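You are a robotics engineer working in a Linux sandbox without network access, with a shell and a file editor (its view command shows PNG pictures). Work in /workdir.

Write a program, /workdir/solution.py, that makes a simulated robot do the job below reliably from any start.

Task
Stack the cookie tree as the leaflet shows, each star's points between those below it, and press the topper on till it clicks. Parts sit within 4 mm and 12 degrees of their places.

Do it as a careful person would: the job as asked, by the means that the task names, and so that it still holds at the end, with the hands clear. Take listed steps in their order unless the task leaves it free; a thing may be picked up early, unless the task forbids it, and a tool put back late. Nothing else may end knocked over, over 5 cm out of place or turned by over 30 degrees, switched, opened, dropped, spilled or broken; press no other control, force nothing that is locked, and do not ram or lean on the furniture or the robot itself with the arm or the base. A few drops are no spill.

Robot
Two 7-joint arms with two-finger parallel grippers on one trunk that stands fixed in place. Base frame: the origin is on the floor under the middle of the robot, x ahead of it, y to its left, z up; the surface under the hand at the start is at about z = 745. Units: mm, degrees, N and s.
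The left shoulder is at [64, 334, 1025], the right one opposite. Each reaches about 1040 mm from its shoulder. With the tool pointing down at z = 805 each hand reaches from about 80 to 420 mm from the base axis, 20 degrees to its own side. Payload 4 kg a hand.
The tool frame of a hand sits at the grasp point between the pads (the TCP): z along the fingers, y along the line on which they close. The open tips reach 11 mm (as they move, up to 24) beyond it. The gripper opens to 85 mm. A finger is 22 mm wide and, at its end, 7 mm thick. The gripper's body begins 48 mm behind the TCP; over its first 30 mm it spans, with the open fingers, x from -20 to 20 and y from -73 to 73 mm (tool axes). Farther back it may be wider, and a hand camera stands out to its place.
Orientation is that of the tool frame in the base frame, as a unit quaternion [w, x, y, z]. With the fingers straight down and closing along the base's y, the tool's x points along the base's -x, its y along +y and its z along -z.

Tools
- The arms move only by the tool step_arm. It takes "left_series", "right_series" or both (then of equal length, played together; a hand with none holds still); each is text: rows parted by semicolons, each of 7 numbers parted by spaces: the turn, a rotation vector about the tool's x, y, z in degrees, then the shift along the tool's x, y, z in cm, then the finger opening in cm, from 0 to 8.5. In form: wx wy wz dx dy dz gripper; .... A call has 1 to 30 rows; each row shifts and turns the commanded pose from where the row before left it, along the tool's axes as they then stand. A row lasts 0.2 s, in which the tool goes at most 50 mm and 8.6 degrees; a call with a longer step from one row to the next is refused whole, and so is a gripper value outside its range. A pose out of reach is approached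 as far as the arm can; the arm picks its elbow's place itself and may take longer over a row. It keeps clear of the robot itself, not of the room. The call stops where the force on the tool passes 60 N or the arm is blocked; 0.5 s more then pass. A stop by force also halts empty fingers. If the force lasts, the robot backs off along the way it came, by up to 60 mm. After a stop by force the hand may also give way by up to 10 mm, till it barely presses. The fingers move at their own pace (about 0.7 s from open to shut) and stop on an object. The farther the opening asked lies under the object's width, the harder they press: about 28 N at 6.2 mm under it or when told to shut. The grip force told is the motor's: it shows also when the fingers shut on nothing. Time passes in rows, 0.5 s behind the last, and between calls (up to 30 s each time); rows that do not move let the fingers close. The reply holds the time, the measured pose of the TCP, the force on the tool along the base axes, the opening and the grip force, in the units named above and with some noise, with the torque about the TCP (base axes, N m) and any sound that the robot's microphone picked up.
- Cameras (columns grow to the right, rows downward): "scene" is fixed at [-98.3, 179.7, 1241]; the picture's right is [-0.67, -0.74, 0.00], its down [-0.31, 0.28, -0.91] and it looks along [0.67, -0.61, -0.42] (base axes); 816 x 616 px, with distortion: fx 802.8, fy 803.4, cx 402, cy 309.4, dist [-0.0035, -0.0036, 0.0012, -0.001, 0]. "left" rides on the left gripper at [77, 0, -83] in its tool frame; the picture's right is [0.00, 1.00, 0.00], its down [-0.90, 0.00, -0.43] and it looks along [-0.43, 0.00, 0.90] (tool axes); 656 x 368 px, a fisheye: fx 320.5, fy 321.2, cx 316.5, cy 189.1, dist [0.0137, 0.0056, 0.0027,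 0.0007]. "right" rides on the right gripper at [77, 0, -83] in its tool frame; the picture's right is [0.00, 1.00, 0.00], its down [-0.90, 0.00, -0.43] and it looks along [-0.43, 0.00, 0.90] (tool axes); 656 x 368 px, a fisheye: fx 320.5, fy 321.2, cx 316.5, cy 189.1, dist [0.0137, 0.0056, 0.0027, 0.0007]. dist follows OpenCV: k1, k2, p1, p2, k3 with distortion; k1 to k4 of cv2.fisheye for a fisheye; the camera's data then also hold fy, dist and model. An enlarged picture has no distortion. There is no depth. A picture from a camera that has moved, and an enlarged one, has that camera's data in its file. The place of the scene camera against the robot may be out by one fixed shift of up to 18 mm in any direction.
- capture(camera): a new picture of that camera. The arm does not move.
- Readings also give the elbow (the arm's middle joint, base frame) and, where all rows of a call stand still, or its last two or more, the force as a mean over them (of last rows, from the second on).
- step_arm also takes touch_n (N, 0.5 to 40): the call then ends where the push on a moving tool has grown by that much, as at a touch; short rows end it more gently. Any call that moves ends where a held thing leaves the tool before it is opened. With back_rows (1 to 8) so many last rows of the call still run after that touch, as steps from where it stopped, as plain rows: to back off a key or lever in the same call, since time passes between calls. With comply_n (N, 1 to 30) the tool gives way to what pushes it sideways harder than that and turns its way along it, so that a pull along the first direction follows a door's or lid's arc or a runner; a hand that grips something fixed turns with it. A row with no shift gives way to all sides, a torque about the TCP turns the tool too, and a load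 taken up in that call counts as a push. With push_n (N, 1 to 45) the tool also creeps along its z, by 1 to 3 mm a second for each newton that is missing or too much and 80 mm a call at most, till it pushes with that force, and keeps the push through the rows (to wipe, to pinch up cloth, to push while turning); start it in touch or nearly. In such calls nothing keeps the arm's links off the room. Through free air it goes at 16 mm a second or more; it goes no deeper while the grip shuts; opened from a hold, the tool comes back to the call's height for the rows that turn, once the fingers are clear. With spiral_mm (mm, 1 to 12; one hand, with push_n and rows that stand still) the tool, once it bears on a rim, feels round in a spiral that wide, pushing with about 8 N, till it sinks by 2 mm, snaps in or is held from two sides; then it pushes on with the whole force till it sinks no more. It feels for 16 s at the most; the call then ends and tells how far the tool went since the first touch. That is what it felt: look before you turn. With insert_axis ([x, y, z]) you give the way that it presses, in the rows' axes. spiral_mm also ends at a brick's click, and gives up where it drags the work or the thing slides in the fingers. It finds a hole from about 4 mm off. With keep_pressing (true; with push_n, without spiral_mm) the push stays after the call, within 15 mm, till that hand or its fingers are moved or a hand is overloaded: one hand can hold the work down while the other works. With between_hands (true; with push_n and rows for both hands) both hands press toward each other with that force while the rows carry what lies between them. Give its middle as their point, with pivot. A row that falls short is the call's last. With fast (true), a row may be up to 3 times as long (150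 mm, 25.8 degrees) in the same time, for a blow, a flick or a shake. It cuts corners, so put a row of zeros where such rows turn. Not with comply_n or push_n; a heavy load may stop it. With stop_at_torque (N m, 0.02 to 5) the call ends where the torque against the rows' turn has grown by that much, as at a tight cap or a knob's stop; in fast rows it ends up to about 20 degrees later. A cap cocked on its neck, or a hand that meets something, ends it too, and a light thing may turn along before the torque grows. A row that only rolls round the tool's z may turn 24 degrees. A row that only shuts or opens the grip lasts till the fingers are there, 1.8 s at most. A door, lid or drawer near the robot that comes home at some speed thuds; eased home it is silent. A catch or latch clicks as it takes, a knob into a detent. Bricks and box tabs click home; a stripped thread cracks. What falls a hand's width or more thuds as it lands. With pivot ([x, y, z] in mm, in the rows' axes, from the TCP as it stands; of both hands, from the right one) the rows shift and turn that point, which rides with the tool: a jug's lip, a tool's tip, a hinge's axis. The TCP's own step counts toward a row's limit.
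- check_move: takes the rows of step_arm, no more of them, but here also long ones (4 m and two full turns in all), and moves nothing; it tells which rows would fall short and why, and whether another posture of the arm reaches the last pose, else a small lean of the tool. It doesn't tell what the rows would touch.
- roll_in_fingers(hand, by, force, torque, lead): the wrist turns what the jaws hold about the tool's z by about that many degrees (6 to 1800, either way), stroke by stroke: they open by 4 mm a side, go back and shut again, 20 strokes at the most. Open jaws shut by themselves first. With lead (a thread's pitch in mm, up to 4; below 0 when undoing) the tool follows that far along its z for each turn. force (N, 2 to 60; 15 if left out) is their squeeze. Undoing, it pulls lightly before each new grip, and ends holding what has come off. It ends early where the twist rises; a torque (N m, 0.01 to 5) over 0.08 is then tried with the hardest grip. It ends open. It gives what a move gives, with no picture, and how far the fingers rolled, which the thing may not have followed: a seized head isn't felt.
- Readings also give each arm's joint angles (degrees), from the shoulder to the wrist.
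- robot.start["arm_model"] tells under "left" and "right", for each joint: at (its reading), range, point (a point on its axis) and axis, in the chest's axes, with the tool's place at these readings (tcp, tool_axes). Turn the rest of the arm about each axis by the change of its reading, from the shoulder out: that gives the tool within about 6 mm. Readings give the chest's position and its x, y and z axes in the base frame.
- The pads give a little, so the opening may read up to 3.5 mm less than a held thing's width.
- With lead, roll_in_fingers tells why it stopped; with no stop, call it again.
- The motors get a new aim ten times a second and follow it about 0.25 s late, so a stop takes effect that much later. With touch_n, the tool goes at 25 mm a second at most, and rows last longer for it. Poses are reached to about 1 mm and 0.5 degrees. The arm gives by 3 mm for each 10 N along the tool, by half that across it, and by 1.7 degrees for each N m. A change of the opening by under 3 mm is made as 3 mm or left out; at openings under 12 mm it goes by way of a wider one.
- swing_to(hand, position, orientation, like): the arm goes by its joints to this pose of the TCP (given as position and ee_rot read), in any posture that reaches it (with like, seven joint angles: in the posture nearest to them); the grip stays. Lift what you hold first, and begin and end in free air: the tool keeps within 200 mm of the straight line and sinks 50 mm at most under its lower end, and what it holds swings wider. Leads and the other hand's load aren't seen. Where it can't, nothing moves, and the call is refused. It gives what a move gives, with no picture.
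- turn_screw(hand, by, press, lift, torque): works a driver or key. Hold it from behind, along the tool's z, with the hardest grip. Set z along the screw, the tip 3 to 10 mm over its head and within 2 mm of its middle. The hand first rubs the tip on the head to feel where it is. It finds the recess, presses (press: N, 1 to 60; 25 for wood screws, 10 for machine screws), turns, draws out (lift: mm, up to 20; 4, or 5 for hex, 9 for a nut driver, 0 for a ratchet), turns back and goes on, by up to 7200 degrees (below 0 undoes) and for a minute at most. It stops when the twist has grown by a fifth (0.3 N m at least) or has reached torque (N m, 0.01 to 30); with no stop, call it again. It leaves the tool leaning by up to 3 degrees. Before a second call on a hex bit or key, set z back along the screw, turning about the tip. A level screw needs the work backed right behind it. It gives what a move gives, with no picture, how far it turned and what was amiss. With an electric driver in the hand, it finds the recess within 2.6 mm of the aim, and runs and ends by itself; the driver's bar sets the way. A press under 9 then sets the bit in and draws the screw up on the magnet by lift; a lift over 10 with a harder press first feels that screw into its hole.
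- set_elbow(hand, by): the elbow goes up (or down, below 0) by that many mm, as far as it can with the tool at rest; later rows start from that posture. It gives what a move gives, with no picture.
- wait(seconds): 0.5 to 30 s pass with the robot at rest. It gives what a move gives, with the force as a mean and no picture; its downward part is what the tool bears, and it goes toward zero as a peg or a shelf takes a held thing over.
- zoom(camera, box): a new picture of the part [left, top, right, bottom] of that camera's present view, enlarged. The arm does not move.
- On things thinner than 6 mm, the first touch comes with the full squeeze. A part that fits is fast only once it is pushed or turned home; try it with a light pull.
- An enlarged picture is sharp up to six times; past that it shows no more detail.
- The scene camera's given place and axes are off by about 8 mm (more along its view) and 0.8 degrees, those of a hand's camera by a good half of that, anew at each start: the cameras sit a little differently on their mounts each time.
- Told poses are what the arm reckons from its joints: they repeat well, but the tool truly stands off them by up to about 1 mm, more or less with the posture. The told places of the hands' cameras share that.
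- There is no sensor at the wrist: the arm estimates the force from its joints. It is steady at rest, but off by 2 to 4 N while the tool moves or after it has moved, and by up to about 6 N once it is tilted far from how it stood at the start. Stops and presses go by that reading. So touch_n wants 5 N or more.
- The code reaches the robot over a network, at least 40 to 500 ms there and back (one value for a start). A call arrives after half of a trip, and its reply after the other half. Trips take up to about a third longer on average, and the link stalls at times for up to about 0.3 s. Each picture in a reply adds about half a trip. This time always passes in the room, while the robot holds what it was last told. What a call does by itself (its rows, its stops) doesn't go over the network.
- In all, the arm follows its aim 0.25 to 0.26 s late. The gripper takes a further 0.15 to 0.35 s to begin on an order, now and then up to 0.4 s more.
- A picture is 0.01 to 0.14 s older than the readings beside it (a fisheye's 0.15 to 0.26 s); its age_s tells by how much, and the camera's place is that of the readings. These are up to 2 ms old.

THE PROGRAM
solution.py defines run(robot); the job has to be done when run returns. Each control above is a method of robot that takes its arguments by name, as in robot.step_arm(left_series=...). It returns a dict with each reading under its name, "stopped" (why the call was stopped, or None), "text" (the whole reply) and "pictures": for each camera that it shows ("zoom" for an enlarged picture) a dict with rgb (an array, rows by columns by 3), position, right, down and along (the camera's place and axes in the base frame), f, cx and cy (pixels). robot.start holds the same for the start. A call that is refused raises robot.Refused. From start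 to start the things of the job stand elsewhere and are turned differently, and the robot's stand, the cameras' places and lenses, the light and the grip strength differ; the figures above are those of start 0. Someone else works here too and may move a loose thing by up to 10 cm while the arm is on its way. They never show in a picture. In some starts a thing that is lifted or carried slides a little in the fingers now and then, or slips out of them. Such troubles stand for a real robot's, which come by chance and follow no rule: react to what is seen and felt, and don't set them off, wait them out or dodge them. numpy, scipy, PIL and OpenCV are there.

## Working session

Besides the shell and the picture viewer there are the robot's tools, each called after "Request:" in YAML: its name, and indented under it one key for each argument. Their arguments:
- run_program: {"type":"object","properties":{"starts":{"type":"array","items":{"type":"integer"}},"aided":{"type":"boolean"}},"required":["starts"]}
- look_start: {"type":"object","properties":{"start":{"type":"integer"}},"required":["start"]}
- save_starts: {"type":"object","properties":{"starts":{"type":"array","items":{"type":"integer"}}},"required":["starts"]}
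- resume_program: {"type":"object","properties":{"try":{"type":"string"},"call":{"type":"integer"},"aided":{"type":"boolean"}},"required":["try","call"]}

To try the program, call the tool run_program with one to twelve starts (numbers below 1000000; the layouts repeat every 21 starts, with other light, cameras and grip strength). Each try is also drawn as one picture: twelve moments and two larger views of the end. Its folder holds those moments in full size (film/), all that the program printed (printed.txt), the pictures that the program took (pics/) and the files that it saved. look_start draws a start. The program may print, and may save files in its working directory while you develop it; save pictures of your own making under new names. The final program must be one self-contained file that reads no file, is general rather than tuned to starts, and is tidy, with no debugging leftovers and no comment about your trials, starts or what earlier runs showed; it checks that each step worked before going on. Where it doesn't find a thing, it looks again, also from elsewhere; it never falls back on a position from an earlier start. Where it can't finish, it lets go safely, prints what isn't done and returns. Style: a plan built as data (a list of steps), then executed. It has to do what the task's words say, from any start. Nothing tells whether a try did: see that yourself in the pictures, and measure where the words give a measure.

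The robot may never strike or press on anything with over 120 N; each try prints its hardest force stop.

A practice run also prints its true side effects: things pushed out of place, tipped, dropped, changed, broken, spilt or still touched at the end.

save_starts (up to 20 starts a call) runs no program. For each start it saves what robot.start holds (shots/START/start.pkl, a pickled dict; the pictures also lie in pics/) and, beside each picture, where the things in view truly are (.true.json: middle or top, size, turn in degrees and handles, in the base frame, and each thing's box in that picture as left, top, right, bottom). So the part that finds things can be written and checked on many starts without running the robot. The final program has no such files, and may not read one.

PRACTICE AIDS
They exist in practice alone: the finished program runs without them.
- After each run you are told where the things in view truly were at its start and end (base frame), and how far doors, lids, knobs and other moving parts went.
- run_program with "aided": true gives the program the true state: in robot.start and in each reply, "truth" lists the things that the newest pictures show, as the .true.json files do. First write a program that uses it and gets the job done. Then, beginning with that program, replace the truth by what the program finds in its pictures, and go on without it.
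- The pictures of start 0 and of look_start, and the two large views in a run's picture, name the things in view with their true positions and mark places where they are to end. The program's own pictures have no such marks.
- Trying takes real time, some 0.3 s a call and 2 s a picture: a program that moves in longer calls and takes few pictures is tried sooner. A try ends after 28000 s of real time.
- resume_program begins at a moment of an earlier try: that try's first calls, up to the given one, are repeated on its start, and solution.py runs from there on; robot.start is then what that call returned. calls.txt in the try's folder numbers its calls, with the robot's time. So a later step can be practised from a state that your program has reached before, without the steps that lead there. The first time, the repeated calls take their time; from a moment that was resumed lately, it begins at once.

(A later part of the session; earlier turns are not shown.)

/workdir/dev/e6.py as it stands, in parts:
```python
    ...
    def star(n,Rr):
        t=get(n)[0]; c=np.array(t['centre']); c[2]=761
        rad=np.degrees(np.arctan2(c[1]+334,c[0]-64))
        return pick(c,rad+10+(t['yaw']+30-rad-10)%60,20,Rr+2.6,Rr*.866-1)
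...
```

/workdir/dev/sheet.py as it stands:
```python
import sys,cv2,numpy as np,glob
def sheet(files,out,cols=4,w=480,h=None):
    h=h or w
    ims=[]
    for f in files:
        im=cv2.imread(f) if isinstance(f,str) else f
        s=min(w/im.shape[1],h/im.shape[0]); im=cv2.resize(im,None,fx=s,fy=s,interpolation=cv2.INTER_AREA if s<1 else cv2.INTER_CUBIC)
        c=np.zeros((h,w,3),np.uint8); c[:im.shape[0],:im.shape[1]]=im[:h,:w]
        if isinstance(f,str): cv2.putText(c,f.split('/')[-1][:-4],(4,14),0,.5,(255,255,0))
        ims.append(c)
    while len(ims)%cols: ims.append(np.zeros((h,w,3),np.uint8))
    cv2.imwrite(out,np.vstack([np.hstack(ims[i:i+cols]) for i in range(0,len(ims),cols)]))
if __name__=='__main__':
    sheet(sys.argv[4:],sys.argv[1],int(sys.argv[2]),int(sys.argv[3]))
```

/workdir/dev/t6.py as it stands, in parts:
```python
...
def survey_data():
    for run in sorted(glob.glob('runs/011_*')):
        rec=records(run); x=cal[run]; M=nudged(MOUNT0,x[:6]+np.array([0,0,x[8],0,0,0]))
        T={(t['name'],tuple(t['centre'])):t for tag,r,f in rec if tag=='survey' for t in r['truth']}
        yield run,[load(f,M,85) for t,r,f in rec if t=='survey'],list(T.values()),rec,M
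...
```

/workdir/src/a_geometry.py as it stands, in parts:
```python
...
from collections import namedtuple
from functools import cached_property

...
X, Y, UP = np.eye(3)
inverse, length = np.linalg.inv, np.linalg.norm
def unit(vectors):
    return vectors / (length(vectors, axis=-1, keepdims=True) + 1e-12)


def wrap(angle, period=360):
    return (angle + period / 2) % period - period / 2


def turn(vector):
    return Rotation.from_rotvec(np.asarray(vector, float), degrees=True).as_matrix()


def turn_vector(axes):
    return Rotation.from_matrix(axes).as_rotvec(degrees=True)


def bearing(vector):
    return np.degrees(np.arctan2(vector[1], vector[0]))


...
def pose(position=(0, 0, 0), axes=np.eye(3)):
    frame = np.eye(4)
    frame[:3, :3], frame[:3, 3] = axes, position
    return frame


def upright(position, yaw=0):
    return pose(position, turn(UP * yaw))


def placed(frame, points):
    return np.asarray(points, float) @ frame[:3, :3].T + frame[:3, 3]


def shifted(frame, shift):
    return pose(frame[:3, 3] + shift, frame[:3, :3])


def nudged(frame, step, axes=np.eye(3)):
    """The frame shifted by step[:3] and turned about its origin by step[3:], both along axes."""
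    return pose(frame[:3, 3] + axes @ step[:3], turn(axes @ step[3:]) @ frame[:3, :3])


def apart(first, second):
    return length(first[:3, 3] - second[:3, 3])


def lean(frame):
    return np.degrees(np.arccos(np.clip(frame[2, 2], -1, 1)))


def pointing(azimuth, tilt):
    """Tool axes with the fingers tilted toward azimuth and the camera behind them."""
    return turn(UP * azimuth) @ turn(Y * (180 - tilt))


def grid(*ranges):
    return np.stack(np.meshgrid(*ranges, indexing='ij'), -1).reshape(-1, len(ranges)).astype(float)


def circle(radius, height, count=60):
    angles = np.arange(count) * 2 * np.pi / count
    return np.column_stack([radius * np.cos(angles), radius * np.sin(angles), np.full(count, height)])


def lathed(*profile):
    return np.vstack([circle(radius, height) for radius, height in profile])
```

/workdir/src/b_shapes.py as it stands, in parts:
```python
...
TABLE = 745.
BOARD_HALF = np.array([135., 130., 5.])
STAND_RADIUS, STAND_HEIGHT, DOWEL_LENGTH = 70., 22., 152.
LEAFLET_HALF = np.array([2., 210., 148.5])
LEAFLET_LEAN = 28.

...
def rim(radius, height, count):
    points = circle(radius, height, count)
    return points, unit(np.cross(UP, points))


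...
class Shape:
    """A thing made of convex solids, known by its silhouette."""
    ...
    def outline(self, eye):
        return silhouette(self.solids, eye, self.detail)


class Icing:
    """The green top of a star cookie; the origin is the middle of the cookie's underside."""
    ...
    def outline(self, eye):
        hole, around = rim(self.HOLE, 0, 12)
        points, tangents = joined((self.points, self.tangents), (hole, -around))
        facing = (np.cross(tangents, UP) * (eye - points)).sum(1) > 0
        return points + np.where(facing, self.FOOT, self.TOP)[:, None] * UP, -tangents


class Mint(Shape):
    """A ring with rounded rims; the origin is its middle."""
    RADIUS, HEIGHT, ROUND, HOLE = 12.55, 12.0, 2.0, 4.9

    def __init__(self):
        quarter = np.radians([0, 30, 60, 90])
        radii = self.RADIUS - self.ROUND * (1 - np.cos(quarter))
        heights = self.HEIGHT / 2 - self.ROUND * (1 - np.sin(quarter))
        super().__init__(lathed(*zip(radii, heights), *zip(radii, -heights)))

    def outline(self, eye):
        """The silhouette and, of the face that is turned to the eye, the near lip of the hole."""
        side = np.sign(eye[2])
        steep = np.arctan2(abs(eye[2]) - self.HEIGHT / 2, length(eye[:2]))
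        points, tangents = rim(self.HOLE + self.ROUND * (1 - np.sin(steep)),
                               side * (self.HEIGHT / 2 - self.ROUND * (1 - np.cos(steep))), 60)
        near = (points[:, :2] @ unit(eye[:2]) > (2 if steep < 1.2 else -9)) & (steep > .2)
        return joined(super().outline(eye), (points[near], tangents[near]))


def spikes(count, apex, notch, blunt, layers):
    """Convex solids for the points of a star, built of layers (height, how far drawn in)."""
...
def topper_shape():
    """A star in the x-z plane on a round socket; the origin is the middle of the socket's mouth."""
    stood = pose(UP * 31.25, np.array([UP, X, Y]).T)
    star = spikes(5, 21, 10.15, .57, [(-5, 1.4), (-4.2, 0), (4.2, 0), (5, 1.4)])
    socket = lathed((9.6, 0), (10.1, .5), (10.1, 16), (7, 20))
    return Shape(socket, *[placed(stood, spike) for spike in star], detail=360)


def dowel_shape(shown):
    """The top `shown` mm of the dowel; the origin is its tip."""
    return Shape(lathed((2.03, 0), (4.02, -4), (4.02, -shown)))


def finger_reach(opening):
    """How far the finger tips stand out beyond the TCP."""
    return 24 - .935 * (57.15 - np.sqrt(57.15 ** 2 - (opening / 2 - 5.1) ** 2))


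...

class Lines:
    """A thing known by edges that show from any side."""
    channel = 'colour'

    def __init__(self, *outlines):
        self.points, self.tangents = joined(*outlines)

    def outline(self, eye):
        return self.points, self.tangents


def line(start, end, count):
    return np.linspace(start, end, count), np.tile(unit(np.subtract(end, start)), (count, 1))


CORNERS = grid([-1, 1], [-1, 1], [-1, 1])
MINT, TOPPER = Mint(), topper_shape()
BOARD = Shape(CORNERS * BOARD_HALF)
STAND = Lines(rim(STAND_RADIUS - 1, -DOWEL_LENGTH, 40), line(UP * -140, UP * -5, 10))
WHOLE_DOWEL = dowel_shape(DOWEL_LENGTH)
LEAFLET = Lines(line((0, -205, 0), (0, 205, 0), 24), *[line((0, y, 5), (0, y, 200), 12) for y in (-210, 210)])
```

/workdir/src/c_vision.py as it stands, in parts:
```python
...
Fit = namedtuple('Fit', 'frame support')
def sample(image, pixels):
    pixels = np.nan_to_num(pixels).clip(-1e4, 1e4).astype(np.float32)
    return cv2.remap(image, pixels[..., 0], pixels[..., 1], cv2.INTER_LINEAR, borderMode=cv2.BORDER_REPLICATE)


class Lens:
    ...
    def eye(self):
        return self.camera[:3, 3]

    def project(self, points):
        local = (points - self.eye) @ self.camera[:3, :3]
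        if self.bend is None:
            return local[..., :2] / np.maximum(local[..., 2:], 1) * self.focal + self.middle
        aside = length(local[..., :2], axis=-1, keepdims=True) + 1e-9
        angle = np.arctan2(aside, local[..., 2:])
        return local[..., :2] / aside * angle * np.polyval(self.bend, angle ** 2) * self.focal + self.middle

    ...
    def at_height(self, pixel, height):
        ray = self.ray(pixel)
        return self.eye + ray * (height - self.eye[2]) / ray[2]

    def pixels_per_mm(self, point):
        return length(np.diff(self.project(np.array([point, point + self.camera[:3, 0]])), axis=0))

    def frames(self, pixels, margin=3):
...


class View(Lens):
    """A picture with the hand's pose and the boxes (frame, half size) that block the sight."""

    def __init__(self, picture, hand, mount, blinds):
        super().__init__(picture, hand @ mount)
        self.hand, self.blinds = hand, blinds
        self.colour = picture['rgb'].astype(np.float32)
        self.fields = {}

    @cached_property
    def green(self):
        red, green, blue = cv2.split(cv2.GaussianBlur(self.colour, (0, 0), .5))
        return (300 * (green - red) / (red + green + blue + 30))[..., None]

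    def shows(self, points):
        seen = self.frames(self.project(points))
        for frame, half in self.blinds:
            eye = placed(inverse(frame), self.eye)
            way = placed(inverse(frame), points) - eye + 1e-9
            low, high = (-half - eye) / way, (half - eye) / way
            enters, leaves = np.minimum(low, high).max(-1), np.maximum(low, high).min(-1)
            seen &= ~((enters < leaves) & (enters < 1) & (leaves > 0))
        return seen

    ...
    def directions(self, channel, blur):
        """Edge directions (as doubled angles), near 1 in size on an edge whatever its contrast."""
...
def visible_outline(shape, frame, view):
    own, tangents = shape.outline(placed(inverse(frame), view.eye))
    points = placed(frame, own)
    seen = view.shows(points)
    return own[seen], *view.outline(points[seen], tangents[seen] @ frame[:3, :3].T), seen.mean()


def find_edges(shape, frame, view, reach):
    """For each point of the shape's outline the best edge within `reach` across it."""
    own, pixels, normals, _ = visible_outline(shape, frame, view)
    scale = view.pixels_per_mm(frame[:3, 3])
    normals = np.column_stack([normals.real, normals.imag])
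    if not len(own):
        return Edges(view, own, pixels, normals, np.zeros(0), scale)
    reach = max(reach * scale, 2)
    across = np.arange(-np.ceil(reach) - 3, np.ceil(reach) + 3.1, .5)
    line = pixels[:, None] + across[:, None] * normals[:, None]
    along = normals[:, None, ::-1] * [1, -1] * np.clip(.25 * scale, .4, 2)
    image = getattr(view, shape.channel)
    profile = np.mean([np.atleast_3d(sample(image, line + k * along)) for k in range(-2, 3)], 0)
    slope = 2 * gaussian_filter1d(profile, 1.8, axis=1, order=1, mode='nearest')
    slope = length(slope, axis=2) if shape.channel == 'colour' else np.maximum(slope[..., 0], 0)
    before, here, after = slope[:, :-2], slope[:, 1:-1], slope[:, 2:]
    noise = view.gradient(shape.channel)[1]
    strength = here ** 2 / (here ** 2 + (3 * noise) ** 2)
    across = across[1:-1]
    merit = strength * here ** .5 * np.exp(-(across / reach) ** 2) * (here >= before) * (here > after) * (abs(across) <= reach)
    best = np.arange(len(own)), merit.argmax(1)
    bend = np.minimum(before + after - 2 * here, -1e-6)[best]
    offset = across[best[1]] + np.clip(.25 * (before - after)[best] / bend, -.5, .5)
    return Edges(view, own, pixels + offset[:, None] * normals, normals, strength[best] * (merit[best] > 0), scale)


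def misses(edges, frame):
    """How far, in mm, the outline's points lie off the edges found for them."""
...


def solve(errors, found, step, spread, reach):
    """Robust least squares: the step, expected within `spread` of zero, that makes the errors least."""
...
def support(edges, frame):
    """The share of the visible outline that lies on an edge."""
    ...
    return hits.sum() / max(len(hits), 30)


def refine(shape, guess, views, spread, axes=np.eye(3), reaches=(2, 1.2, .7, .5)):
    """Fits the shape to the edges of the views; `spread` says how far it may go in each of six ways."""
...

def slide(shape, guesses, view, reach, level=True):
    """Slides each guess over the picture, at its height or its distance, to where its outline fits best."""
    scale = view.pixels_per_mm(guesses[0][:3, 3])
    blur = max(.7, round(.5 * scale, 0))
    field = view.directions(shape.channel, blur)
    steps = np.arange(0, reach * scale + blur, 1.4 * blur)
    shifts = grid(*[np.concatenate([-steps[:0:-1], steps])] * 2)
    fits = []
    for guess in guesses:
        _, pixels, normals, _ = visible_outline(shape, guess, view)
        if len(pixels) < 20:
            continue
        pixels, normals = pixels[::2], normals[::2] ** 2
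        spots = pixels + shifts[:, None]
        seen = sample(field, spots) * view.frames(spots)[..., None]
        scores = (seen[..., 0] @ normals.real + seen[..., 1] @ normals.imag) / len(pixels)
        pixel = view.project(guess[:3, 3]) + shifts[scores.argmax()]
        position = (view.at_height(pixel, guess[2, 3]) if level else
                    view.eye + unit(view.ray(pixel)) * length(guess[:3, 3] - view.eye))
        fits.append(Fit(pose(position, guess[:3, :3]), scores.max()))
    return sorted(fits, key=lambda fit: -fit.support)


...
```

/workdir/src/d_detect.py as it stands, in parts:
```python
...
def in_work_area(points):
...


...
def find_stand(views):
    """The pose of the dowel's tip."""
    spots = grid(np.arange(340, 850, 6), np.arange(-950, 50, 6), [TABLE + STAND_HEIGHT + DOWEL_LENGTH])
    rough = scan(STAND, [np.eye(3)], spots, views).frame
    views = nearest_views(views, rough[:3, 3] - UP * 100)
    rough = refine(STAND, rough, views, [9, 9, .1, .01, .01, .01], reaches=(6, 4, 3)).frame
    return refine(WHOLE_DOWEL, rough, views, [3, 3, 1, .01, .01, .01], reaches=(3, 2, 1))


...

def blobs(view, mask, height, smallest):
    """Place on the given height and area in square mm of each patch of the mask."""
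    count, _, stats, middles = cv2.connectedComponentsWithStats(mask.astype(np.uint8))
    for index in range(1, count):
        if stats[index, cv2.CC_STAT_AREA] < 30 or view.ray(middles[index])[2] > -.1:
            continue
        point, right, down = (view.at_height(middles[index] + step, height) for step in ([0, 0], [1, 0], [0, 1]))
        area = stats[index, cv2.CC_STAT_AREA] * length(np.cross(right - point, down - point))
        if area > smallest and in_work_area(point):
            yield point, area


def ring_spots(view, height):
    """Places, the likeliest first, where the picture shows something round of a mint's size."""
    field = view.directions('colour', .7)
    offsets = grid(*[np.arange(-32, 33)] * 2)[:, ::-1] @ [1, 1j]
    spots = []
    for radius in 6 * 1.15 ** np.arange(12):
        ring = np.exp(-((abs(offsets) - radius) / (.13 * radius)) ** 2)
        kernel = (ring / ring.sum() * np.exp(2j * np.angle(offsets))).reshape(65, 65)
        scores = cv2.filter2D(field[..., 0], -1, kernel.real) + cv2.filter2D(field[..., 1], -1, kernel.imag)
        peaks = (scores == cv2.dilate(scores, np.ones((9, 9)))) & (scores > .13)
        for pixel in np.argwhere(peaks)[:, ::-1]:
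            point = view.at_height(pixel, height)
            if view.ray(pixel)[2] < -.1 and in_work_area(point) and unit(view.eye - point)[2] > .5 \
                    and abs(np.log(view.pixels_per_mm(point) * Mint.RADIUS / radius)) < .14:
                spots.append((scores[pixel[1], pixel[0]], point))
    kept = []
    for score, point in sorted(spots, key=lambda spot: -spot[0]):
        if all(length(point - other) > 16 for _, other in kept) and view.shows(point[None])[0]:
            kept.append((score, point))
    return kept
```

View /workdir/pics/a.png

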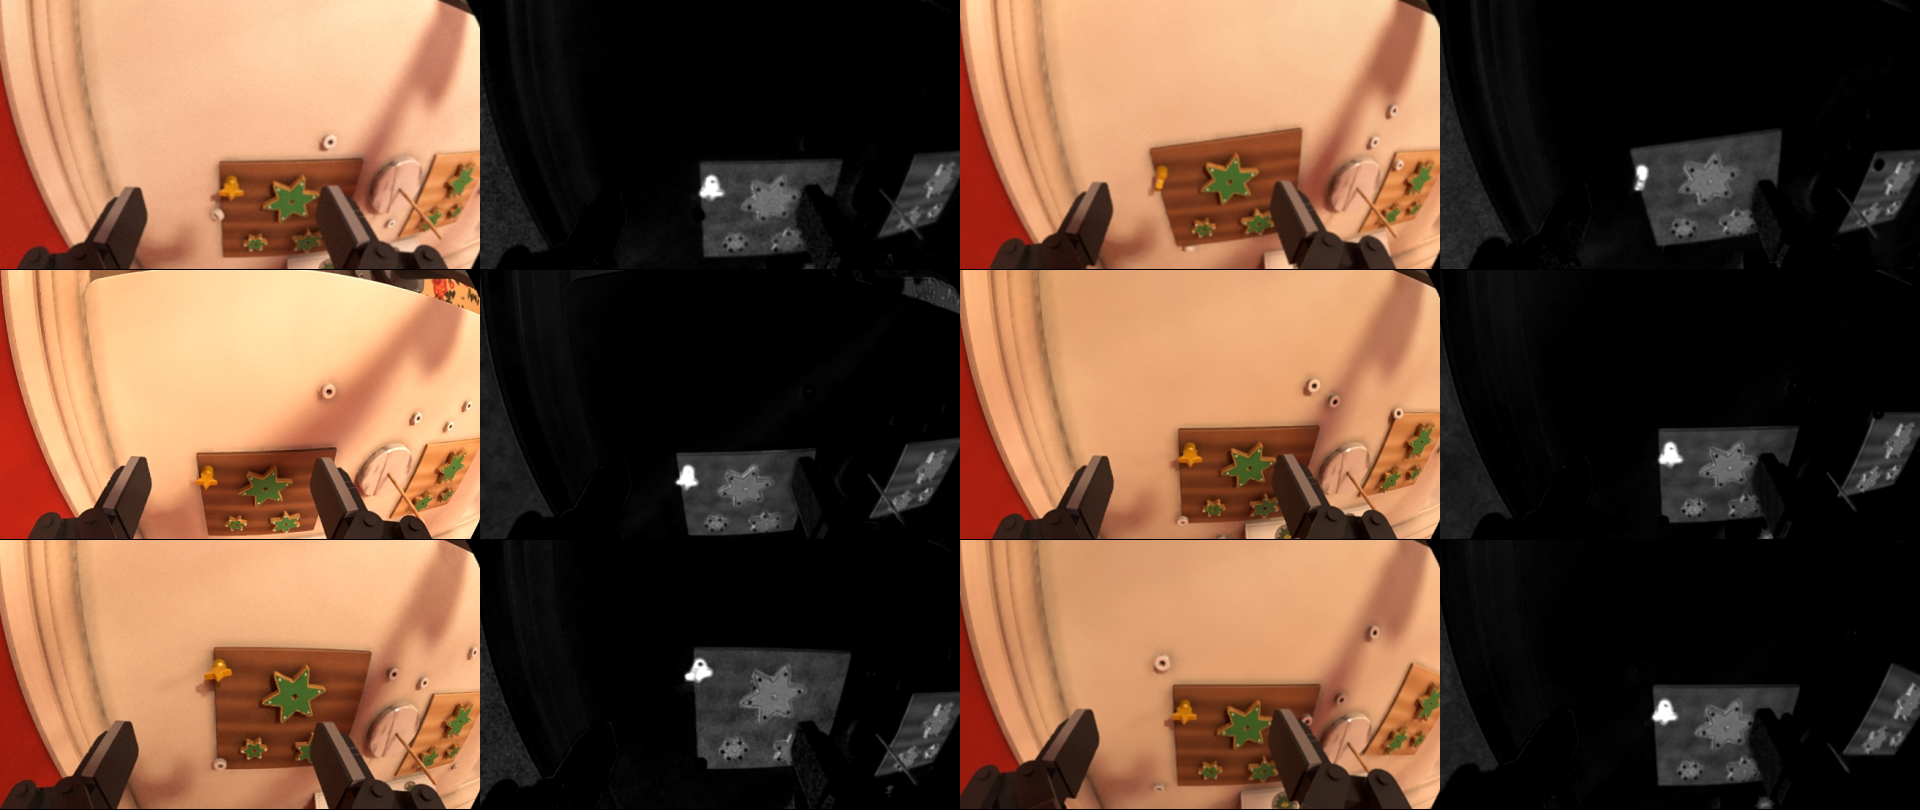

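```bash
cd /workdir && python3 - <<'EOF'
import re
p='src/a_geometry.py'; s=open(p).read()
s=s.replace('''def apart(first, second):''','''def blend(first, second, share):
    way = np.append(second[:3, 3] - first[:3, 3], turn_vector(second[:3, :3] @ first[:3, :3].T))
    return nudged(first, share * way)


def raised(frame, height):
    """The frame lifted to the height, unless it is higher already."""
    return shifted(frame, UP * max(0, height - frame[2, 3]))


def apart(first, second):''')
s=s.replace('''def pointing(azimuth, tilt):''','''def yaw_of(frame):
    return bearing(frame[:3, 1]) - 90


def pointing(azimuth, tilt):''')
s=s.replace("from functools import cached_property","from dataclasses import dataclass\nfrom functools import cached_property, lru_cache")
s=s.rstrip()+'''


def box_points(middle, half, gap=6):
    """Points all over the faces of a box."""
    points = grid(*[np.linspace(-1, 1, int(2 * side / gap) + 2) for side in half])
    return points[abs(points).max(1) == 1] * half + middle


'''
open(p,'w').write(s)

p='src/b_shapes.py'; s=open(p).read()
s=s[:s.index('def finger_reach')]+s[s.index('class Lines:'):]
s=s.replace("LEAFLET_HALF = np.array([2., 210., 148.5])\nLEAFLET_LEAN = 28.","LEAFLET_WIDTH, LEAFLET_HEIGHT, LEAFLET_LEAN = 420., 297., 28.\nTIP_HEIGHT = TABLE + STAND_HEIGHT + DOWEL_LENGTH")
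s=s[:s.index('CORNERS = grid')]+'''CORNERS = grid([-1, 1], [-1, 1], [-1, 1])
BOARD = Shape(CORNERS * BOARD_HALF)
STAND = Lines(rim(STAND_RADIUS - 1, -DOWEL_LENGTH, 40), line(UP * -140, UP * -5, 10))
LEAFLET = Lines(line((0, -205, 0), (0, 205, 0), 24),
                *[line((0, y, 5), (0, y, 200), 12) for y in (-LEAFLET_WIDTH / 2, LEAFLET_WIDTH / 2)])
LEAFLET_STRIPS = [CORNERS * [3, LEAFLET_WIDTH / 2, 5] + UP * height for height in np.arange(5, LEAFLET_HEIGHT, 10)]


# ---------------------------------------------------------------- the hand, and the parts that it takes

WIDE_OPEN, FINGER_GAP = 85., 15.
HAND_BLOCKS = [((0, 0, -63), (22, 75, 15)), ((-43, 0, -105), (13, 18, 22)),
               ((80, 0, -104), (12, 15, 21)), ((85, 0, -114), (19, 15, 8)), ((59, 0, -158), (24, 48, 16))]

Grip = namedtuple('Grip', 'hand width squeeze cost')
Kind = namedtuple('Kind', 'name shape solids radius foot height rests turns grips')


@dataclass(eq=False)
class Part:
    kind: Kind
    frame: np.ndarray

    @property
    def solids(self):
        return [placed(self.frame, solid) for solid in self.kind.solids]


def finger_reach(opening):
    """How far the finger tips stand out beyond the TCP."""
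    return 24 - .935 * (57.15 - np.sqrt(57.15 ** 2 - (opening / 2 - 5.1) ** 2))


def finger_blocks(opening):
    """Middle and half size, in the tool frame, of both pads and of the links behind them."""
    tip, inner = finger_reach(opening), opening / 2
    blocks = [((0, inner + 3.8, tip - 19), (11, 3.6, 19)), ((0, inner + 14, tip - 42), (14, 9, 28)),
              ((0, inner / 2 + 14, -58), (20, inner / 2 + 14, 12))]
    return [(np.multiply(middle, (1, side, 1)), np.array(half)) for middle, half in blocks for side in (-1, 1)]


@lru_cache
def hand_points(*openings):
    """Points over the whole hand, in the tool frame, with the fingers at each of the openings."""
    points = [box_points(*block) for block in HAND_BLOCKS]
    points.append(lathed(*[(42, height) for height in range(-78, -310, -8)]))
    for opening in openings:
        fingers = np.vstack([box_points(*block, gap=4) for block in finger_blocks(opening)])
        rounded = (abs(fingers[:, 0]) > 10.9) & (fingers[:, 2] > finger_reach(opening) - .1)
        points.append(fingers - rounded[:, None] * np.sign(fingers) * [1.5, 0, 1.5])
    return np.vstack(points)


def pinch(corner, tilt, width):
    """The hand's pose that brings the lowest corners of its pads to either side of `corner`."""
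    axes = pointing(0, tilt)
    return pose(corner - axes @ [11, 0, finger_reach(width)], axes)


def star_kind(name, radius, apex, notch):
    """A star is held by two neighbouring points, which leaves its hole free for the dowel."""
    width = radius + 2.6
    hand = upright((0, 0, 0), 30) @ pinch((-.866 * radius - 5, 0, 1.5), 20, width)
    return Kind(f'{name} star', Icing(apex, notch), spikes(6, radius, notch + 1, 1, [(0, 0), (11, 0)]), radius, 0, 10.8,
                rests=[upright((0, 0, 0), yaw) for yaw in range(0, 60, 6)],
                turns=[upright((0, 0, 0), yaw) for yaw in range(0, 360, 60)],
                grips=[Grip(hand, width, 7, 0)])


def mint_kind():
    """A mint is held across its middle, with the hand leaning back from the dowel."""
    shape, grips = Mint(), []
    for tilt in (38, 30, 22, 50, 62, 75, 90):
        for lift in (1.5, 3.5):
            back = ((6 - lift) * np.cos(np.radians(tilt)) - 2.2) / np.sin(np.radians(tilt))
            grips.append(Grip(pinch((-back, 0, lift - 6), tilt, 25), 25, 8, abs(tilt - 38) / 8 + 2 * (lift > 2)))
    leaning = [pose(UP * 12, turn(UP * yaw) @ turn(Y * tilt)) for tilt in (30, 48, 68) for yaw in range(0, 360, 24)]
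    standing = [pose(UP * 12.5, turn(UP * yaw) @ turn(Y * 90)) for yaw in range(0, 180, 18)]
    return Kind('mint', shape, shape.solids, 12.5, 6, 12, rests=[pose(UP * 6), *leaning, *standing],
                turns=[pose(axes=turn(X * flip) @ turn(UP * yaw)) for flip in (0, 180) for yaw in range(0, 360, 10)],
                grips=grips)


def topper_kind():
    """The topper is held from above by the flat faces of its star."""
    shape = topper_shape()
    return Kind('topper', shape, shape.solids, 28, 0, 52, rests=[upright((0, 0, 0), yaw) for yaw in range(0, 180, 12)],
                turns=[upright((0, 0, 0), yaw) for yaw in (0, 180)],
                grips=[Grip(pinch((-11, 0, 24), 0, 10), 10, 8, 0)])


STARS = [star_kind('giant', 62.5, 61.68, 28.97), star_kind('large', 55, 54.34, 25.52),
         star_kind('broad', 47.5, 46.81, 22.01), star_kind('medium', 40, 39.22, 18.47),
         star_kind('small', 32.5, 32.03, 14.97), star_kind('tiny', 26, 25.88, 11.89)]
MINT, TOPPER = mint_kind(), topper_kind()


'''
s=s.replace("class Mint(Shape):","class Mint(Shape):")
open(p,'w').write(s)

p='src/c_vision.py'; s=open(p).read()
a=s.index('class View(Lens):'); b=s.index('    @cached_property\n    def green')
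s=s[:a]+'''class View(Lens):
    """A picture of the hand camera. The fingers, and any further blinds (frame, half size), block its sight."""

    def __init__(self, picture, told, correction, hand, opening):
        super().__init__(picture, told @ correction)
        self.told, self.hand = told, hand
        self.blinds = [(hand @ pose(middle), half + .2) for middle, half in finger_blocks(opening)]
        self.colour = picture['rgb'].astype(np.float32)
        self.fields = {}

'''+s[b:]
s=s.replace('''    def shows(self, points):''','''    @cached_property
    def gold(self):
        _, green, blue = cv2.split(cv2.GaussianBlur(self.colour, (0, 0), 1))
        yellow = np.log((green + 8) / (blue + 8))
        return yellow - np.median(yellow)

    def shows(self, points):''')
s=s.replace("own[seen], *view.outline(points[seen], tangents[seen] @ frame[:3, :3].T), seen.mean()","own[seen], *view.outline(points[seen], tangents[seen] @ frame[:3, :3].T)")
s=s.replace("own, pixels, normals, _ = visible_outline","own, pixels, normals = visible_outline")
s=s[:s.index('def slide(')]+'''def slide(shape, guess, view, reach, level=True):
    """Slides the guess over the picture, at its height or its distance, to where its outline fits best."""
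    _, pixels, normals = visible_outline(shape, guess, view)
    if len(pixels) < 20:
        return Fit(guess, 0)
    scale = view.pixels_per_mm(guess[:3, 3])
    blur = max(.7, round(.5 * scale, 0))
    steps = np.arange(0, reach * scale + blur, 1.4 * blur)
    shifts = grid(*[np.concatenate([-steps[:0:-1], steps])] * 2)
    pixels, normals = pixels[::2], normals[::2] ** 2
    spots = pixels + shifts[:, None]
    seen = sample(view.directions(shape.channel, blur), spots) * view.frames(spots)[..., None]
    scores = (seen[..., 0] @ normals.real + seen[..., 1] @ normals.imag) / len(pixels)
    pixel = view.project(guess[:3, 3]) + shifts[scores.argmax()]
    position = (view.at_height(pixel, guess[2, 3]) if level else
                view.eye + unit(view.ray(pixel)) * length(guess[:3, 3] - view.eye))
    return Fit(pose(position, guess[:3, :3]), scores.max())


def best(fits):
    return max(fits, key=lambda fit: fit.support, default=Fit(None, 0))


def crossing(views, fits):
    """Where the lines of sight to the fits meet; where they hardly part, the fits' own depth decides."""
    matrix, sums = np.zeros((3, 3)), np.zeros(3)
    for view, fit in zip(views, fits):
        ray = unit(fit.frame[:3, 3] - view.eye)
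        across = np.eye(3) - .998 * np.outer(ray, ray)
        matrix, sums = matrix + across, sums + across @ fit.frame[:3, 3]
    return np.linalg.solve(matrix, sums)


def locate(shape, guesses, views, reach, tilt=6):
    """Looks for the shape within `reach` of each guess, and fits the likeliest to all the views."""
    sightings = [[slide(shape, guess, view, reach) for view in views] for guess in guesses]
    sightings.sort(key=lambda fits: -sum(fit.support for fit in fits))
    return best(refine(shape, pose(crossing(views, fits), fits[0].frame[:3, :3]), views, [3, 3, 3, tilt, tilt, 6],
                       reaches=(3, 2, 1.2, .7, .5)) for fits in sightings[:3])


def settled(shape, fit, views):
    """The fit made level, if it is nearly so."""
    if lean(fit.frame) > 6:
        return fit
    return refine(shape, upright(fit.frame[:3, 3], yaw_of(fit.frame)), views, [2, 2, 2, .01, .01, 3])


def calibrate(shape, guess, views):
    """The correction of the camera's told pose that makes all views agree on a level star at its height."""
    fits = [locate(shape, [guess], [view], 22, tilt=2) for view in views]
    found = [find_edges(shape, fit.frame, view, .5) for fit, view in zip(fits, views) if fit.support > .6]
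    if len(found) < len(views) - 1:
        return None

    def errors(step):
        for edges in found:
            edges.view.camera = edges.view.told @ nudged(np.eye(4), step[:6])
        return np.concatenate([misses(edges, nudged(guess, step[6:])) for edges in found])

    step = np.zeros(12)
    for reach in (60, 20, 6, 3, 3):
        step = solve(errors, found, step, [3, 3, 3, .3, .3, .3, 9, 9, .02, .03, .03, 5], reach)
    return nudged(np.eye(4), step[:6]) if np.median(abs(errors(step))) < 1 else None


'''
open(p,'w').write(s)

p='src/d_detect.py'; s=open(p).read()
s=s.replace("[TABLE + STAND_HEIGHT + DOWEL_LENGTH])","[TIP_HEIGHT])").replace("refine(WHOLE_DOWEL,","refine(dowel_shape(DOWEL_LENGTH),")
s=s[:s.index('def blobs')]+'''def blobs(view, mask, height, smallest):
    """Area in square mm and place, at the given height, of each patch of the mask."""
    count, _, stats, middles = cv2.connectedComponentsWithStats(mask.astype(np.uint8))
    for index in range(1, count):
        if stats[index, cv2.CC_STAT_AREA] < 30 or unit(view.ray(middles[index]))[2] > -.5:
            continue
        point, right, down = (view.at_height(middles[index] + step, height) for step in ([0, 0], [1, 0], [0, 1]))
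        area = stats[index, cv2.CC_STAT_AREA] * length(np.cross(right - point, down - point))
        if area > smallest and in_work_area(point):
            yield area, point


def star_spots(view):
    return blobs(view, view.green[..., 0] > 0, TABLE + 27, 300)


def topper_spots(view):
    return blobs(view, view.gold > .95, TABLE + 35, 120)


def mint_spots(view):
    """Score and place of all that is round and of a mint's size."""
    field = view.directions('colour', .7)
    offsets = grid(*[np.arange(-32, 33)] * 2)[:, ::-1] @ [1, 1j]
    for radius in 6 * 1.15 ** np.arange(12):
        ring = np.exp(-((abs(offsets) - radius) / (.13 * radius)) ** 2)
        kernel = (ring / ring.sum() * np.exp(2j * np.angle(offsets))).reshape(65, 65)
        scores = cv2.filter2D(field[..., 0], -1, kernel.real) + cv2.filter2D(field[..., 1], -1, kernel.imag)
        peaks = (scores == cv2.dilate(scores, np.ones((9, 9)))) & (scores > .25)
        for pixel in np.argwhere(peaks)[:, ::-1]:
            point = view.at_height(pixel, TABLE + 8)
            if unit(view.ray(pixel))[2] < -.5 and in_work_area(point) and view.shows(point[None])[0] \\
                    and abs(np.log(view.pixels_per_mm(point) * Mint.RADIUS / radius)) < .14:
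                yield scores[pixel[1], pixel[0]], point


def distinct(spots, gap):
    """The places of the spots, the highest score first, without those near a better one."""
    kept = []
    for _, point in sorted(spots, key=lambda spot: -spot[0]):
        if all(length(point - other) > gap for other in kept):
            kept.append(point)
    return kept


def find_stars(views, kinds):
    """For each kind of star that the views show, its part."""
    fits = {kind.name: [] for kind in kinds}
    for view in views:
        for area, point in star_spots(view):
            for kind in kinds:
                if .7 < area / (1.37 * kind.radius ** 2) < 1.3:
                    guesses = [shifted(rest, point - UP * 11) for rest in kind.rests]
                    fit = locate(kind.shape, guesses, [view], 10, tilt=2)
                    fits[kind.name].append(Fit(fit.frame, fit.support * unit(view.eye - point)[2] ** .5))
    return [Part(kind, best(fits[kind.name]).frame) for kind in kinds if best(fits[kind.name]).support > .5]


'''
open(p,'w').write(s)
EOF
cat > dev/lib.py <<'EOF'
import sys,json,pickle,glob,os,time
sys.path.insert(0,'/workdir/dev')
for _f in sorted(glob.glob('/workdir/src/*.py')): exec(compile(open(_f).read(),_f,'exec'))
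from sheet import sheet
np.set_printoptions(precision=2,suppress=True,linewidth=200)
_a=np.arcsin(.43)
MOUNT0=pose([77,0,-84.1],np.array([[0,1,0],[-np.cos(_a),0,-np.sin(_a)],[-np.sin(_a),0,np.cos(_a)]]).T)
def loadpic(f):
    c=json.load(open(f[:-4]+'.json')); c['rgb']=cv2.imread(f)[...,::-1].copy(); return c
def told(c):
    u,_,v=np.linalg.svd(np.column_stack([c['right'],c['down'],c['along']])); return pose(c['position'],u@v)
def load(f,mount=MOUNT0,opening=85,correction=None):
    c=loadpic(f); hand=told(c)@inverse(MOUNT0)
    v=View(c,told(c),inverse(MOUNT0)@mount if correction is None else correction,hand,opening); v.file=f; return v
def records(run):
    rec=pickle.load(open(run+'/rec.pkl','rb')); fs=[f for f in sorted(glob.glob(run+'/pics/*.png')) if '/000_' not in f]
    return [(t,r,f) for (t,r),f in zip(rec,fs)]
def draw(view,items,k=1):
    im=cv2.resize(view.colour[...,::-1].astype(np.uint8),None,fx=k,fy=k,interpolation=cv2.INTER_CUBIC)
    for it in items:
        shape,frame=it[:2]; col=it[2] if len(it)>2 else (255,255,0)
        if frame is None: continue
        _,px,n=visible_outline(shape,frame,view)
        for p in px: cv2.circle(im,tuple(np.round(((p+.5)*k-.5)*16).astype(int)),14,col,-1,cv2.LINE_AA,4)
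    return im
EOF
cat > dev/t9.py <<'EOF'
__name__='x'
exec(open('/workdir/dev/t6.py').read())
for run,views,T,rec,M in survey_data():
    get=lambda n:[t for t in T if n in t['name']]
    raw=[load(f) for t,r,f in rec if t=='survey']
    t0=time.time(); st=find_stars(raw,STARS[:1]); s=find_stand(raw)
    g=st[0].frame; cv=[load(f) for t,r,f in rec if t=='calib'][:6]
    C=calibrate(STARS[0].shape,upright([*g[:2,3],761],yaw_of(g)),cv); C5=calibrate(STARS[0].shape,upright([*g[:2,3],761],yaw_of(g)),[load(v.file) for v in cv[:5]])
    tcp=lambda m:placed(m,placed(inverse(M),[0,0,20.]))-[0,0,20]
    print(run[9:],'raw',g[:3,3]-get('giant')[0]['centre'],s.frame[:3,3]-get('marble')[0]['centre'],s.support.round(2),'cal',tcp(MOUNT0@C),turn_vector((MOUNT0@C)[:3,:3]@M[:3,:3].T),tcp(MOUNT0@C5),turn_vector((MOUNT0@C5)[:3,:3]@M[:3,:3].T),round(time.time()-t0,1))
    views=[load(v.file,correction=C) for v in raw]; t0=time.time()
    for p in find_stars(views,STARS):
        t=get(p.kind.name)[0]; print('   ',p.frame[:3,3]+UP*5-t['centre'],wrap(yaw_of(p.frame)-t['yaw'],60).round(1),lean(p.frame).round(1),end='')
    print(round(time.time()-t0,1))
    print('    topper',[p-get('gold')[0]['centre'] for p in distinct([s for v in views for s in topper_spots(v)],40)])
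EOF
python3 dev/t9.py
```

```text
start12 raw [ 9.34  0.7  -5.07] [-2.07  0.58 86.81] 0.41 cal [-0.12  0.16  0.07] [ 0.06  0.03 -0.21] [0.02 0.15 0.32] [ 0.07  0.02 -0.2 ] 1.9
    [-3.07  0.63 -1.75] 0.1 1.8    [-2.85  0.86  0.56] -0.1 0.3    [-1.7   1.87 -0.99] 0.5 1.1    [ -6.97 382.56   0.37] -13.2 1.11.0
    topper [array([-8.23, 14.17, -1.  ])]
start15 raw [ 5.52 -2.67 -6.29] [-0.61 -3.13 87.03] 0.49 cal [ 0.06  0.21 -0.34] [ 0.13  0.03 -0.09] [ 0.23  0.11 -0.31] [ 0.16  0.02 -0.08] 2.0
    [ 1.91 -0.68 -1.52] -0.5 1.3    [ 1.31 -4.46  0.67] 0.6 0.6    [ 1.68  0.62 -0.72] -0.5 1.0    [ 47.83 416.14   0.63] -20.4 1.61.2
    topper [array([-3.  ,  3.39, -1.  ])]
start18 raw [ 2.03  2.25 -5.04] [ 3.98  1.9  86.95] 0.43 cal [-0.12 -0.1   0.09] [-0.03  0.02 -0.  ] [ 0.15 -0.46  0.08] [ 0.01 -0.02  0.  ] 1.8
    [-0.36  0.46 -0.76] -0.0 0.5    [-1.2   2.14  0.59] -0.2 0.6    [-0.97  0.67 -1.22] -0.2 1.3    [ 0.15 -0.88  0.52] 0.8 0.71.1
    topper [array([-7.3 ,  6.19, -1.  ])]
start19 raw [ 2.82 -1.9  -6.03] [-0.9  -1.11 87.09] 0.62 cal [ 0.23  0.06 -0.74] [0.06 0.01 0.01] [ 0.13 -0.06 -0.7 ] [ 0.05  0.   -0.  ] 1.8
    [ 1.07 -2.19 -1.98] -0.0 1.1    [ 0.68 -5.34  1.68] 0.6 0.3    [ 3.18 -0.83 -0.84] -0.1 0.6    [ 1.29 -3.17  0.19] 0.5 0.6    [-20.5  609.44   0.53] -11.2 0.71.4
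    topper [array([-0.41, -0.37, -1.  ])]
start2 raw [  8.4  -10.74  -4.35] [-6.99 -7.54 87.16] 0.39 cal [-0.22 -0.13 -0.1 ] [-0.05  0.04  0.11] [-0.35 -0.02 -0.16] [-0.08  0.06  0.11] 1.8
    [ 1.95  2.52 -1.88] -0.1 0.8    [ 3.3  -0.19  0.35] 0.5 0.8    [ 2.57  3.46 -0.66] 0.1 1.0    [3.22 1.79 1.04] -0.2 0.30.9
    topper [array([ 3.02,  1.91, -1.  ])]
start26 raw [  1.49 -13.63  -5.96] [-12.7   -7.79  87.16] 0.63 cal [-0.06  0.07 -0.05] [ 0.04  0.02 -0.03] [ 0.07  0.08 -0.09] [ 0.06  0.02 -0.03] 2.0
    [ 2.64 -0.37 -2.22] 0.1 0.9    [ 1.13 -1.65  0.48] 0.5 0.3    [ 2.29 -0.37 -0.77] 0.4 1.51.1
    topper [array([-3.66,  4.77, -1.  ])]
start3 raw [ 6.33 -3.02 -6.37] [ 0.61 -2.53 87.18] 0.45 cal [-0.13  0.09  0.2 ] [ 0.05  0.   -0.01] [0.02 0.34 0.15] [0.08 0.04 0.  ] 1.9
    [ 1.01 -0.77 -1.85] -0.1 1.0    [ 0.6  -0.56  0.71] -1.4 1.0    [ 0.5   0.13 -0.61] 0.3 1.1    [ -2.19 380.38   1.19] -13.6 1.81.0
    topper [array([-3.7 ,  5.68, -1.  ])]
start35 raw [ 3.57 -0.78 -5.4 ] [-2.73  2.5  87.18] 0.48 cal [ 0.18 -0.   -0.54] [ 0.   -0.03  0.  ] [ 0.13  0.09 -0.5 ] [ 0.01 -0.01  0.  ] 1.9
    [ 2.63 -1.56 -1.49] 0.3 0.8    [-0.12 -2.49  1.51] -0.0 0.7    [1.54 0.93 0.17] 0.4 1.4    [ 1.64 -1.34  0.76] 2.0 0.30.9
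    topper [array([-2.63, 11.34, -1.  ])]
start38 raw [ 0.33  4.28 -4.75] [-1.81  4.93 87.11] 0.43 cal [ 0.05 -0.02 -0.27] [-0.03 -0.02 -0.05] [ 0.09 -0.01 -0.28] [-0.03 -0.02 -0.05] 1.7
    [ 1.27 -1.2  -0.66] -0.4 1.3    [ 1.72 -0.02  1.02] -0.5 0.3    [ 0.68  0.74 -0.17] 0.3 0.8    [ 0.21 -0.87  0.71] -0.1 0.71.0
    topper [array([-4.04,  3.88, -1.  ])]
start7 raw [ 3.82  2.35 -6.45] [ 2.42  1.14 87.18] 0.62 cal [-0.05  0.03 -0.08] [ 0.02  0.   -0.02] [-0.02  0.34 -0.14] [ 0.04  0.03 -0.01] 1.8
    [ 0.84 -1.48 -1.38] 0.1 1.2    [ 0.58 -2.97  0.79] -0.5 0.6    [ 34.1  663.82   1.1 ] -0.9 0.91.2
    topper [array([-0.44,  4.04, -1.  ])]
```

```bash
cd /workdir && cat > dev/t10.py <<'EOF'
__name__='x'
exec(open('/workdir/dev/t6.py').read())
for run,views,T,rec,M in list(survey_data())[:3]:
    S=[t for t in T if 'star' in t['name']]
    for i,v in enumerate(views):
        for area,p in star_spots(v):
            t=min(S,key=lambda t:length(t['centre']-p)); k=[k for k in STARS if k.name in t['name']][0]
            fs=[locate(kk.shape,[shifted(r,p-UP*11) for r in kk.rests],[v],10,tilt=2) for kk in STARS]
            print(run[9:],i,k.name,round(length(t['centre']-p)),round(area/(1.37*k.radius**2),2),np.array([f.support for f in fs]),round(unit(v.eye-p)[2],2))
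EOF
python3 dev/t10.py
```

```text
start12 0 large star 8 0.75 [0.47 0.67 0.46 0.4  0.25 0.13] 0.74
start12 0 medium star 8 0.25 [0.17 0.24 0.48 0.67 0.5  0.37] 0.6
start12 0 tiny star 7 0.48 [0.15 0.16 0.23 0.34 0.63 0.61] 0.64
start12 1 large star 7 0.78 [0.4  0.52 0.42 0.28 0.23 0.18] 0.94
start12 1 tiny star 7 0.55 [0.15 0.15 0.16 0.3  0.43 0.55] 0.85
start12 1 medium star 7 0.53 [0.21 0.29 0.42 0.58 0.41 0.32] 0.79
start12 2 large star 12 0.44 [0.35 0.61 0.43 0.4  0.29 0.26] 0.83
start12 2 giant star 7 0.84 [0.69 0.44 0.3  0.23 0.2  0.25] 0.75
start12 2 tiny star 9 0.49 [0.12 0.17 0.24 0.35 0.49 0.61] 0.72
start12 2 medium star 8 0.67 [0.23 0.28 0.39 0.63 0.45 0.34] 0.81
start12 2 broad star 7 0.73 [0.22 0.28 0.64 0.48 0.35 0.24] 0.75
start12 2 small star 7 0.59 [0.14 0.18 0.29 0.45 0.63 0.53] 0.65
start12 3 giant star 19 0.39 [0.24 0.29 0.21 0.39 0.33 0.26] 0.98
start12 3 broad star 8 0.73 [0.24 0.26 0.64 0.49 0.33 0.26] 0.86
start12 3 small star 7 0.63 [0.11 0.14 0.23 0.25 0.58 0.51] 0.89
start12 4 giant star 10 0.8 [0.68 0.55 0.38 0.29 0.22 0.21] 0.82
start12 4 broad star 12 0.65 [0.22 0.26 0.63 0.68 0.4  0.3 ] 0.67
start12 4 small star 10 0.43 [0.21 0.23 0.29 0.47 0.71 0.67] 0.68
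start12 5 large star 11 0.69 [0.41 0.71 0.6  0.46 0.34 0.15] 0.68
start12 5 giant star 23 0.34 [0.33 0.39 0.58 0.44 0.41 0.46] 0.65
start12 5 broad star 8 0.64 [0.26 0.41 0.67 0.68 0.45 0.3 ] 0.59
start15 0 large star 6 0.76 [0.52 0.64 0.44 0.33 0.26 0.24] 0.79
start15 0 medium star 6 0.58 [0.26 0.39 0.54 0.69 0.49 0.38] 0.65
start15 0 tiny star 6 0.4 [0.14 0.14 0.2  0.32 0.68 0.59] 0.67
start15 1 large star 18 0.39 [0.32 0.62 0.49 0.45 0.35 0.28] 0.97
start15 1 medium star 7 0.65 [0.22 0.3  0.53 0.51 0.42 0.33] 0.85
start15 1 tiny star 6 0.54 [0.14 0.15 0.18 0.33 0.49 0.52] 0.87
start15 2 medium star 6 0.68 [0.21 0.31 0.42 0.6  0.42 0.33] 0.82
start15 2 giant star 6 0.8 [0.68 0.46 0.34 0.26 0.21 0.1 ] 0.74
start15 2 tiny star 6 0.47 [0.11 0.17 0.23 0.34 0.55 0.61] 0.7
start15 2 broad star 6 0.71 [0.22 0.3  0.65 0.5  0.37 0.28] 0.73
start15 2 small star 6 0.56 [0.11 0.14 0.32 0.42 0.63 0.58] 0.63
start15 3 giant star 15 0.52 [0.59 0.45 0.35 0.34 0.22 0.15] 0.98
start15 3 broad star 6 0.72 [0.22 0.26 0.67 0.48 0.33 0.26] 0.86
start15 3 small star 6 0.61 [0.11 0.16 0.2  0.25 0.57 0.52] 0.87
start15 4 giant star 6 0.79 [0.7  0.53 0.37 0.28 0.23 0.22] 0.8
start15 4 broad star 7 0.63 [0.24 0.27 0.67 0.67 0.41 0.29] 0.67
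start15 5 large star 6 0.74 [0.53 0.7  0.49 0.41 0.31 0.09] 0.67
start15 5 giant star 14 0.44 [0.4  0.18 0.09 0.01 0.   0.  ] 0.64
start15 5 broad star 7 0.6 [0.38 0.55 0.7  0.6  0.38 0.33] 0.58
start18 0 large star 7 0.68 [0.56 0.73 0.45 0.37 0.27 0.24] 0.7
start18 0 medium star 8 0.65 [0.27 0.28 0.55 0.76 0.51 0.39] 0.58
start18 0 tiny star 8 0.41 [0.15 0.16 0.2  0.33 0.62 0.78] 0.6
start18 1 giant star 216 0.06 [0.15 0.18 0.28 0.32 0.35 0.34] 0.6
start18 1 large star 7 0.58 [0.36 0.68 0.41 0.26 0.2  0.17] 0.91
start18 1 medium star 6 0.71 [0.21 0.32 0.5  0.72 0.44 0.36] 0.76
start18 1 tiny star 6 0.52 [0.13 0.12 0.15 0.31 0.36 0.71] 0.78
start18 2 large star 8 0.78 [0.44 0.82 0.53 0.35 0.27 0.12] 0.76
start18 2 giant star 6 0.84 [0.78 0.42 0.31 0.24 0.2  0.25] 0.74
start18 2 tiny star 7 0.53 [0.12 0.17 0.23 0.32 0.47 0.8 ] 0.65
start18 2 medium star 7 0.62 [0.2  0.36 0.46 0.77 0.45 0.34] 0.74
start18 2 broad star 6 0.74 [0.24 0.3  0.75 0.48 0.35 0.24] 0.72
start18 2 small star 6 0.59 [0.11 0.16 0.21 0.43 0.75 0.51] 0.63
start18 3 giant star 7 0.85 [0.82 0.41 0.29 0.23 0.17 0.13] 0.95
start18 3 broad star 7 0.75 [0.24 0.31 0.85 0.5  0.34 0.25] 0.8
start18 3 small star 6 0.64 [0.11 0.13 0.22 0.28 0.76 0.48] 0.82
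start18 4 giant star 9 0.82 [0.84 0.52 0.37 0.3  0.21 0.2 ] 0.75
start18 4 broad star 9 0.66 [0.27 0.37 0.77 0.67 0.41 0.29] 0.62
start18 4 small star 9 0.33 [0.12 0.17 0.36 0.67 0.57 0.06] 0.63
start18 5 large star 7 0.75 [0.52 0.78 0.59 0.52 0.51 0.41] 0.62
start18 5 broad star 7 0.67 [0.37 0.49 0.82 0.62 0.45 0.29] 0.55
```

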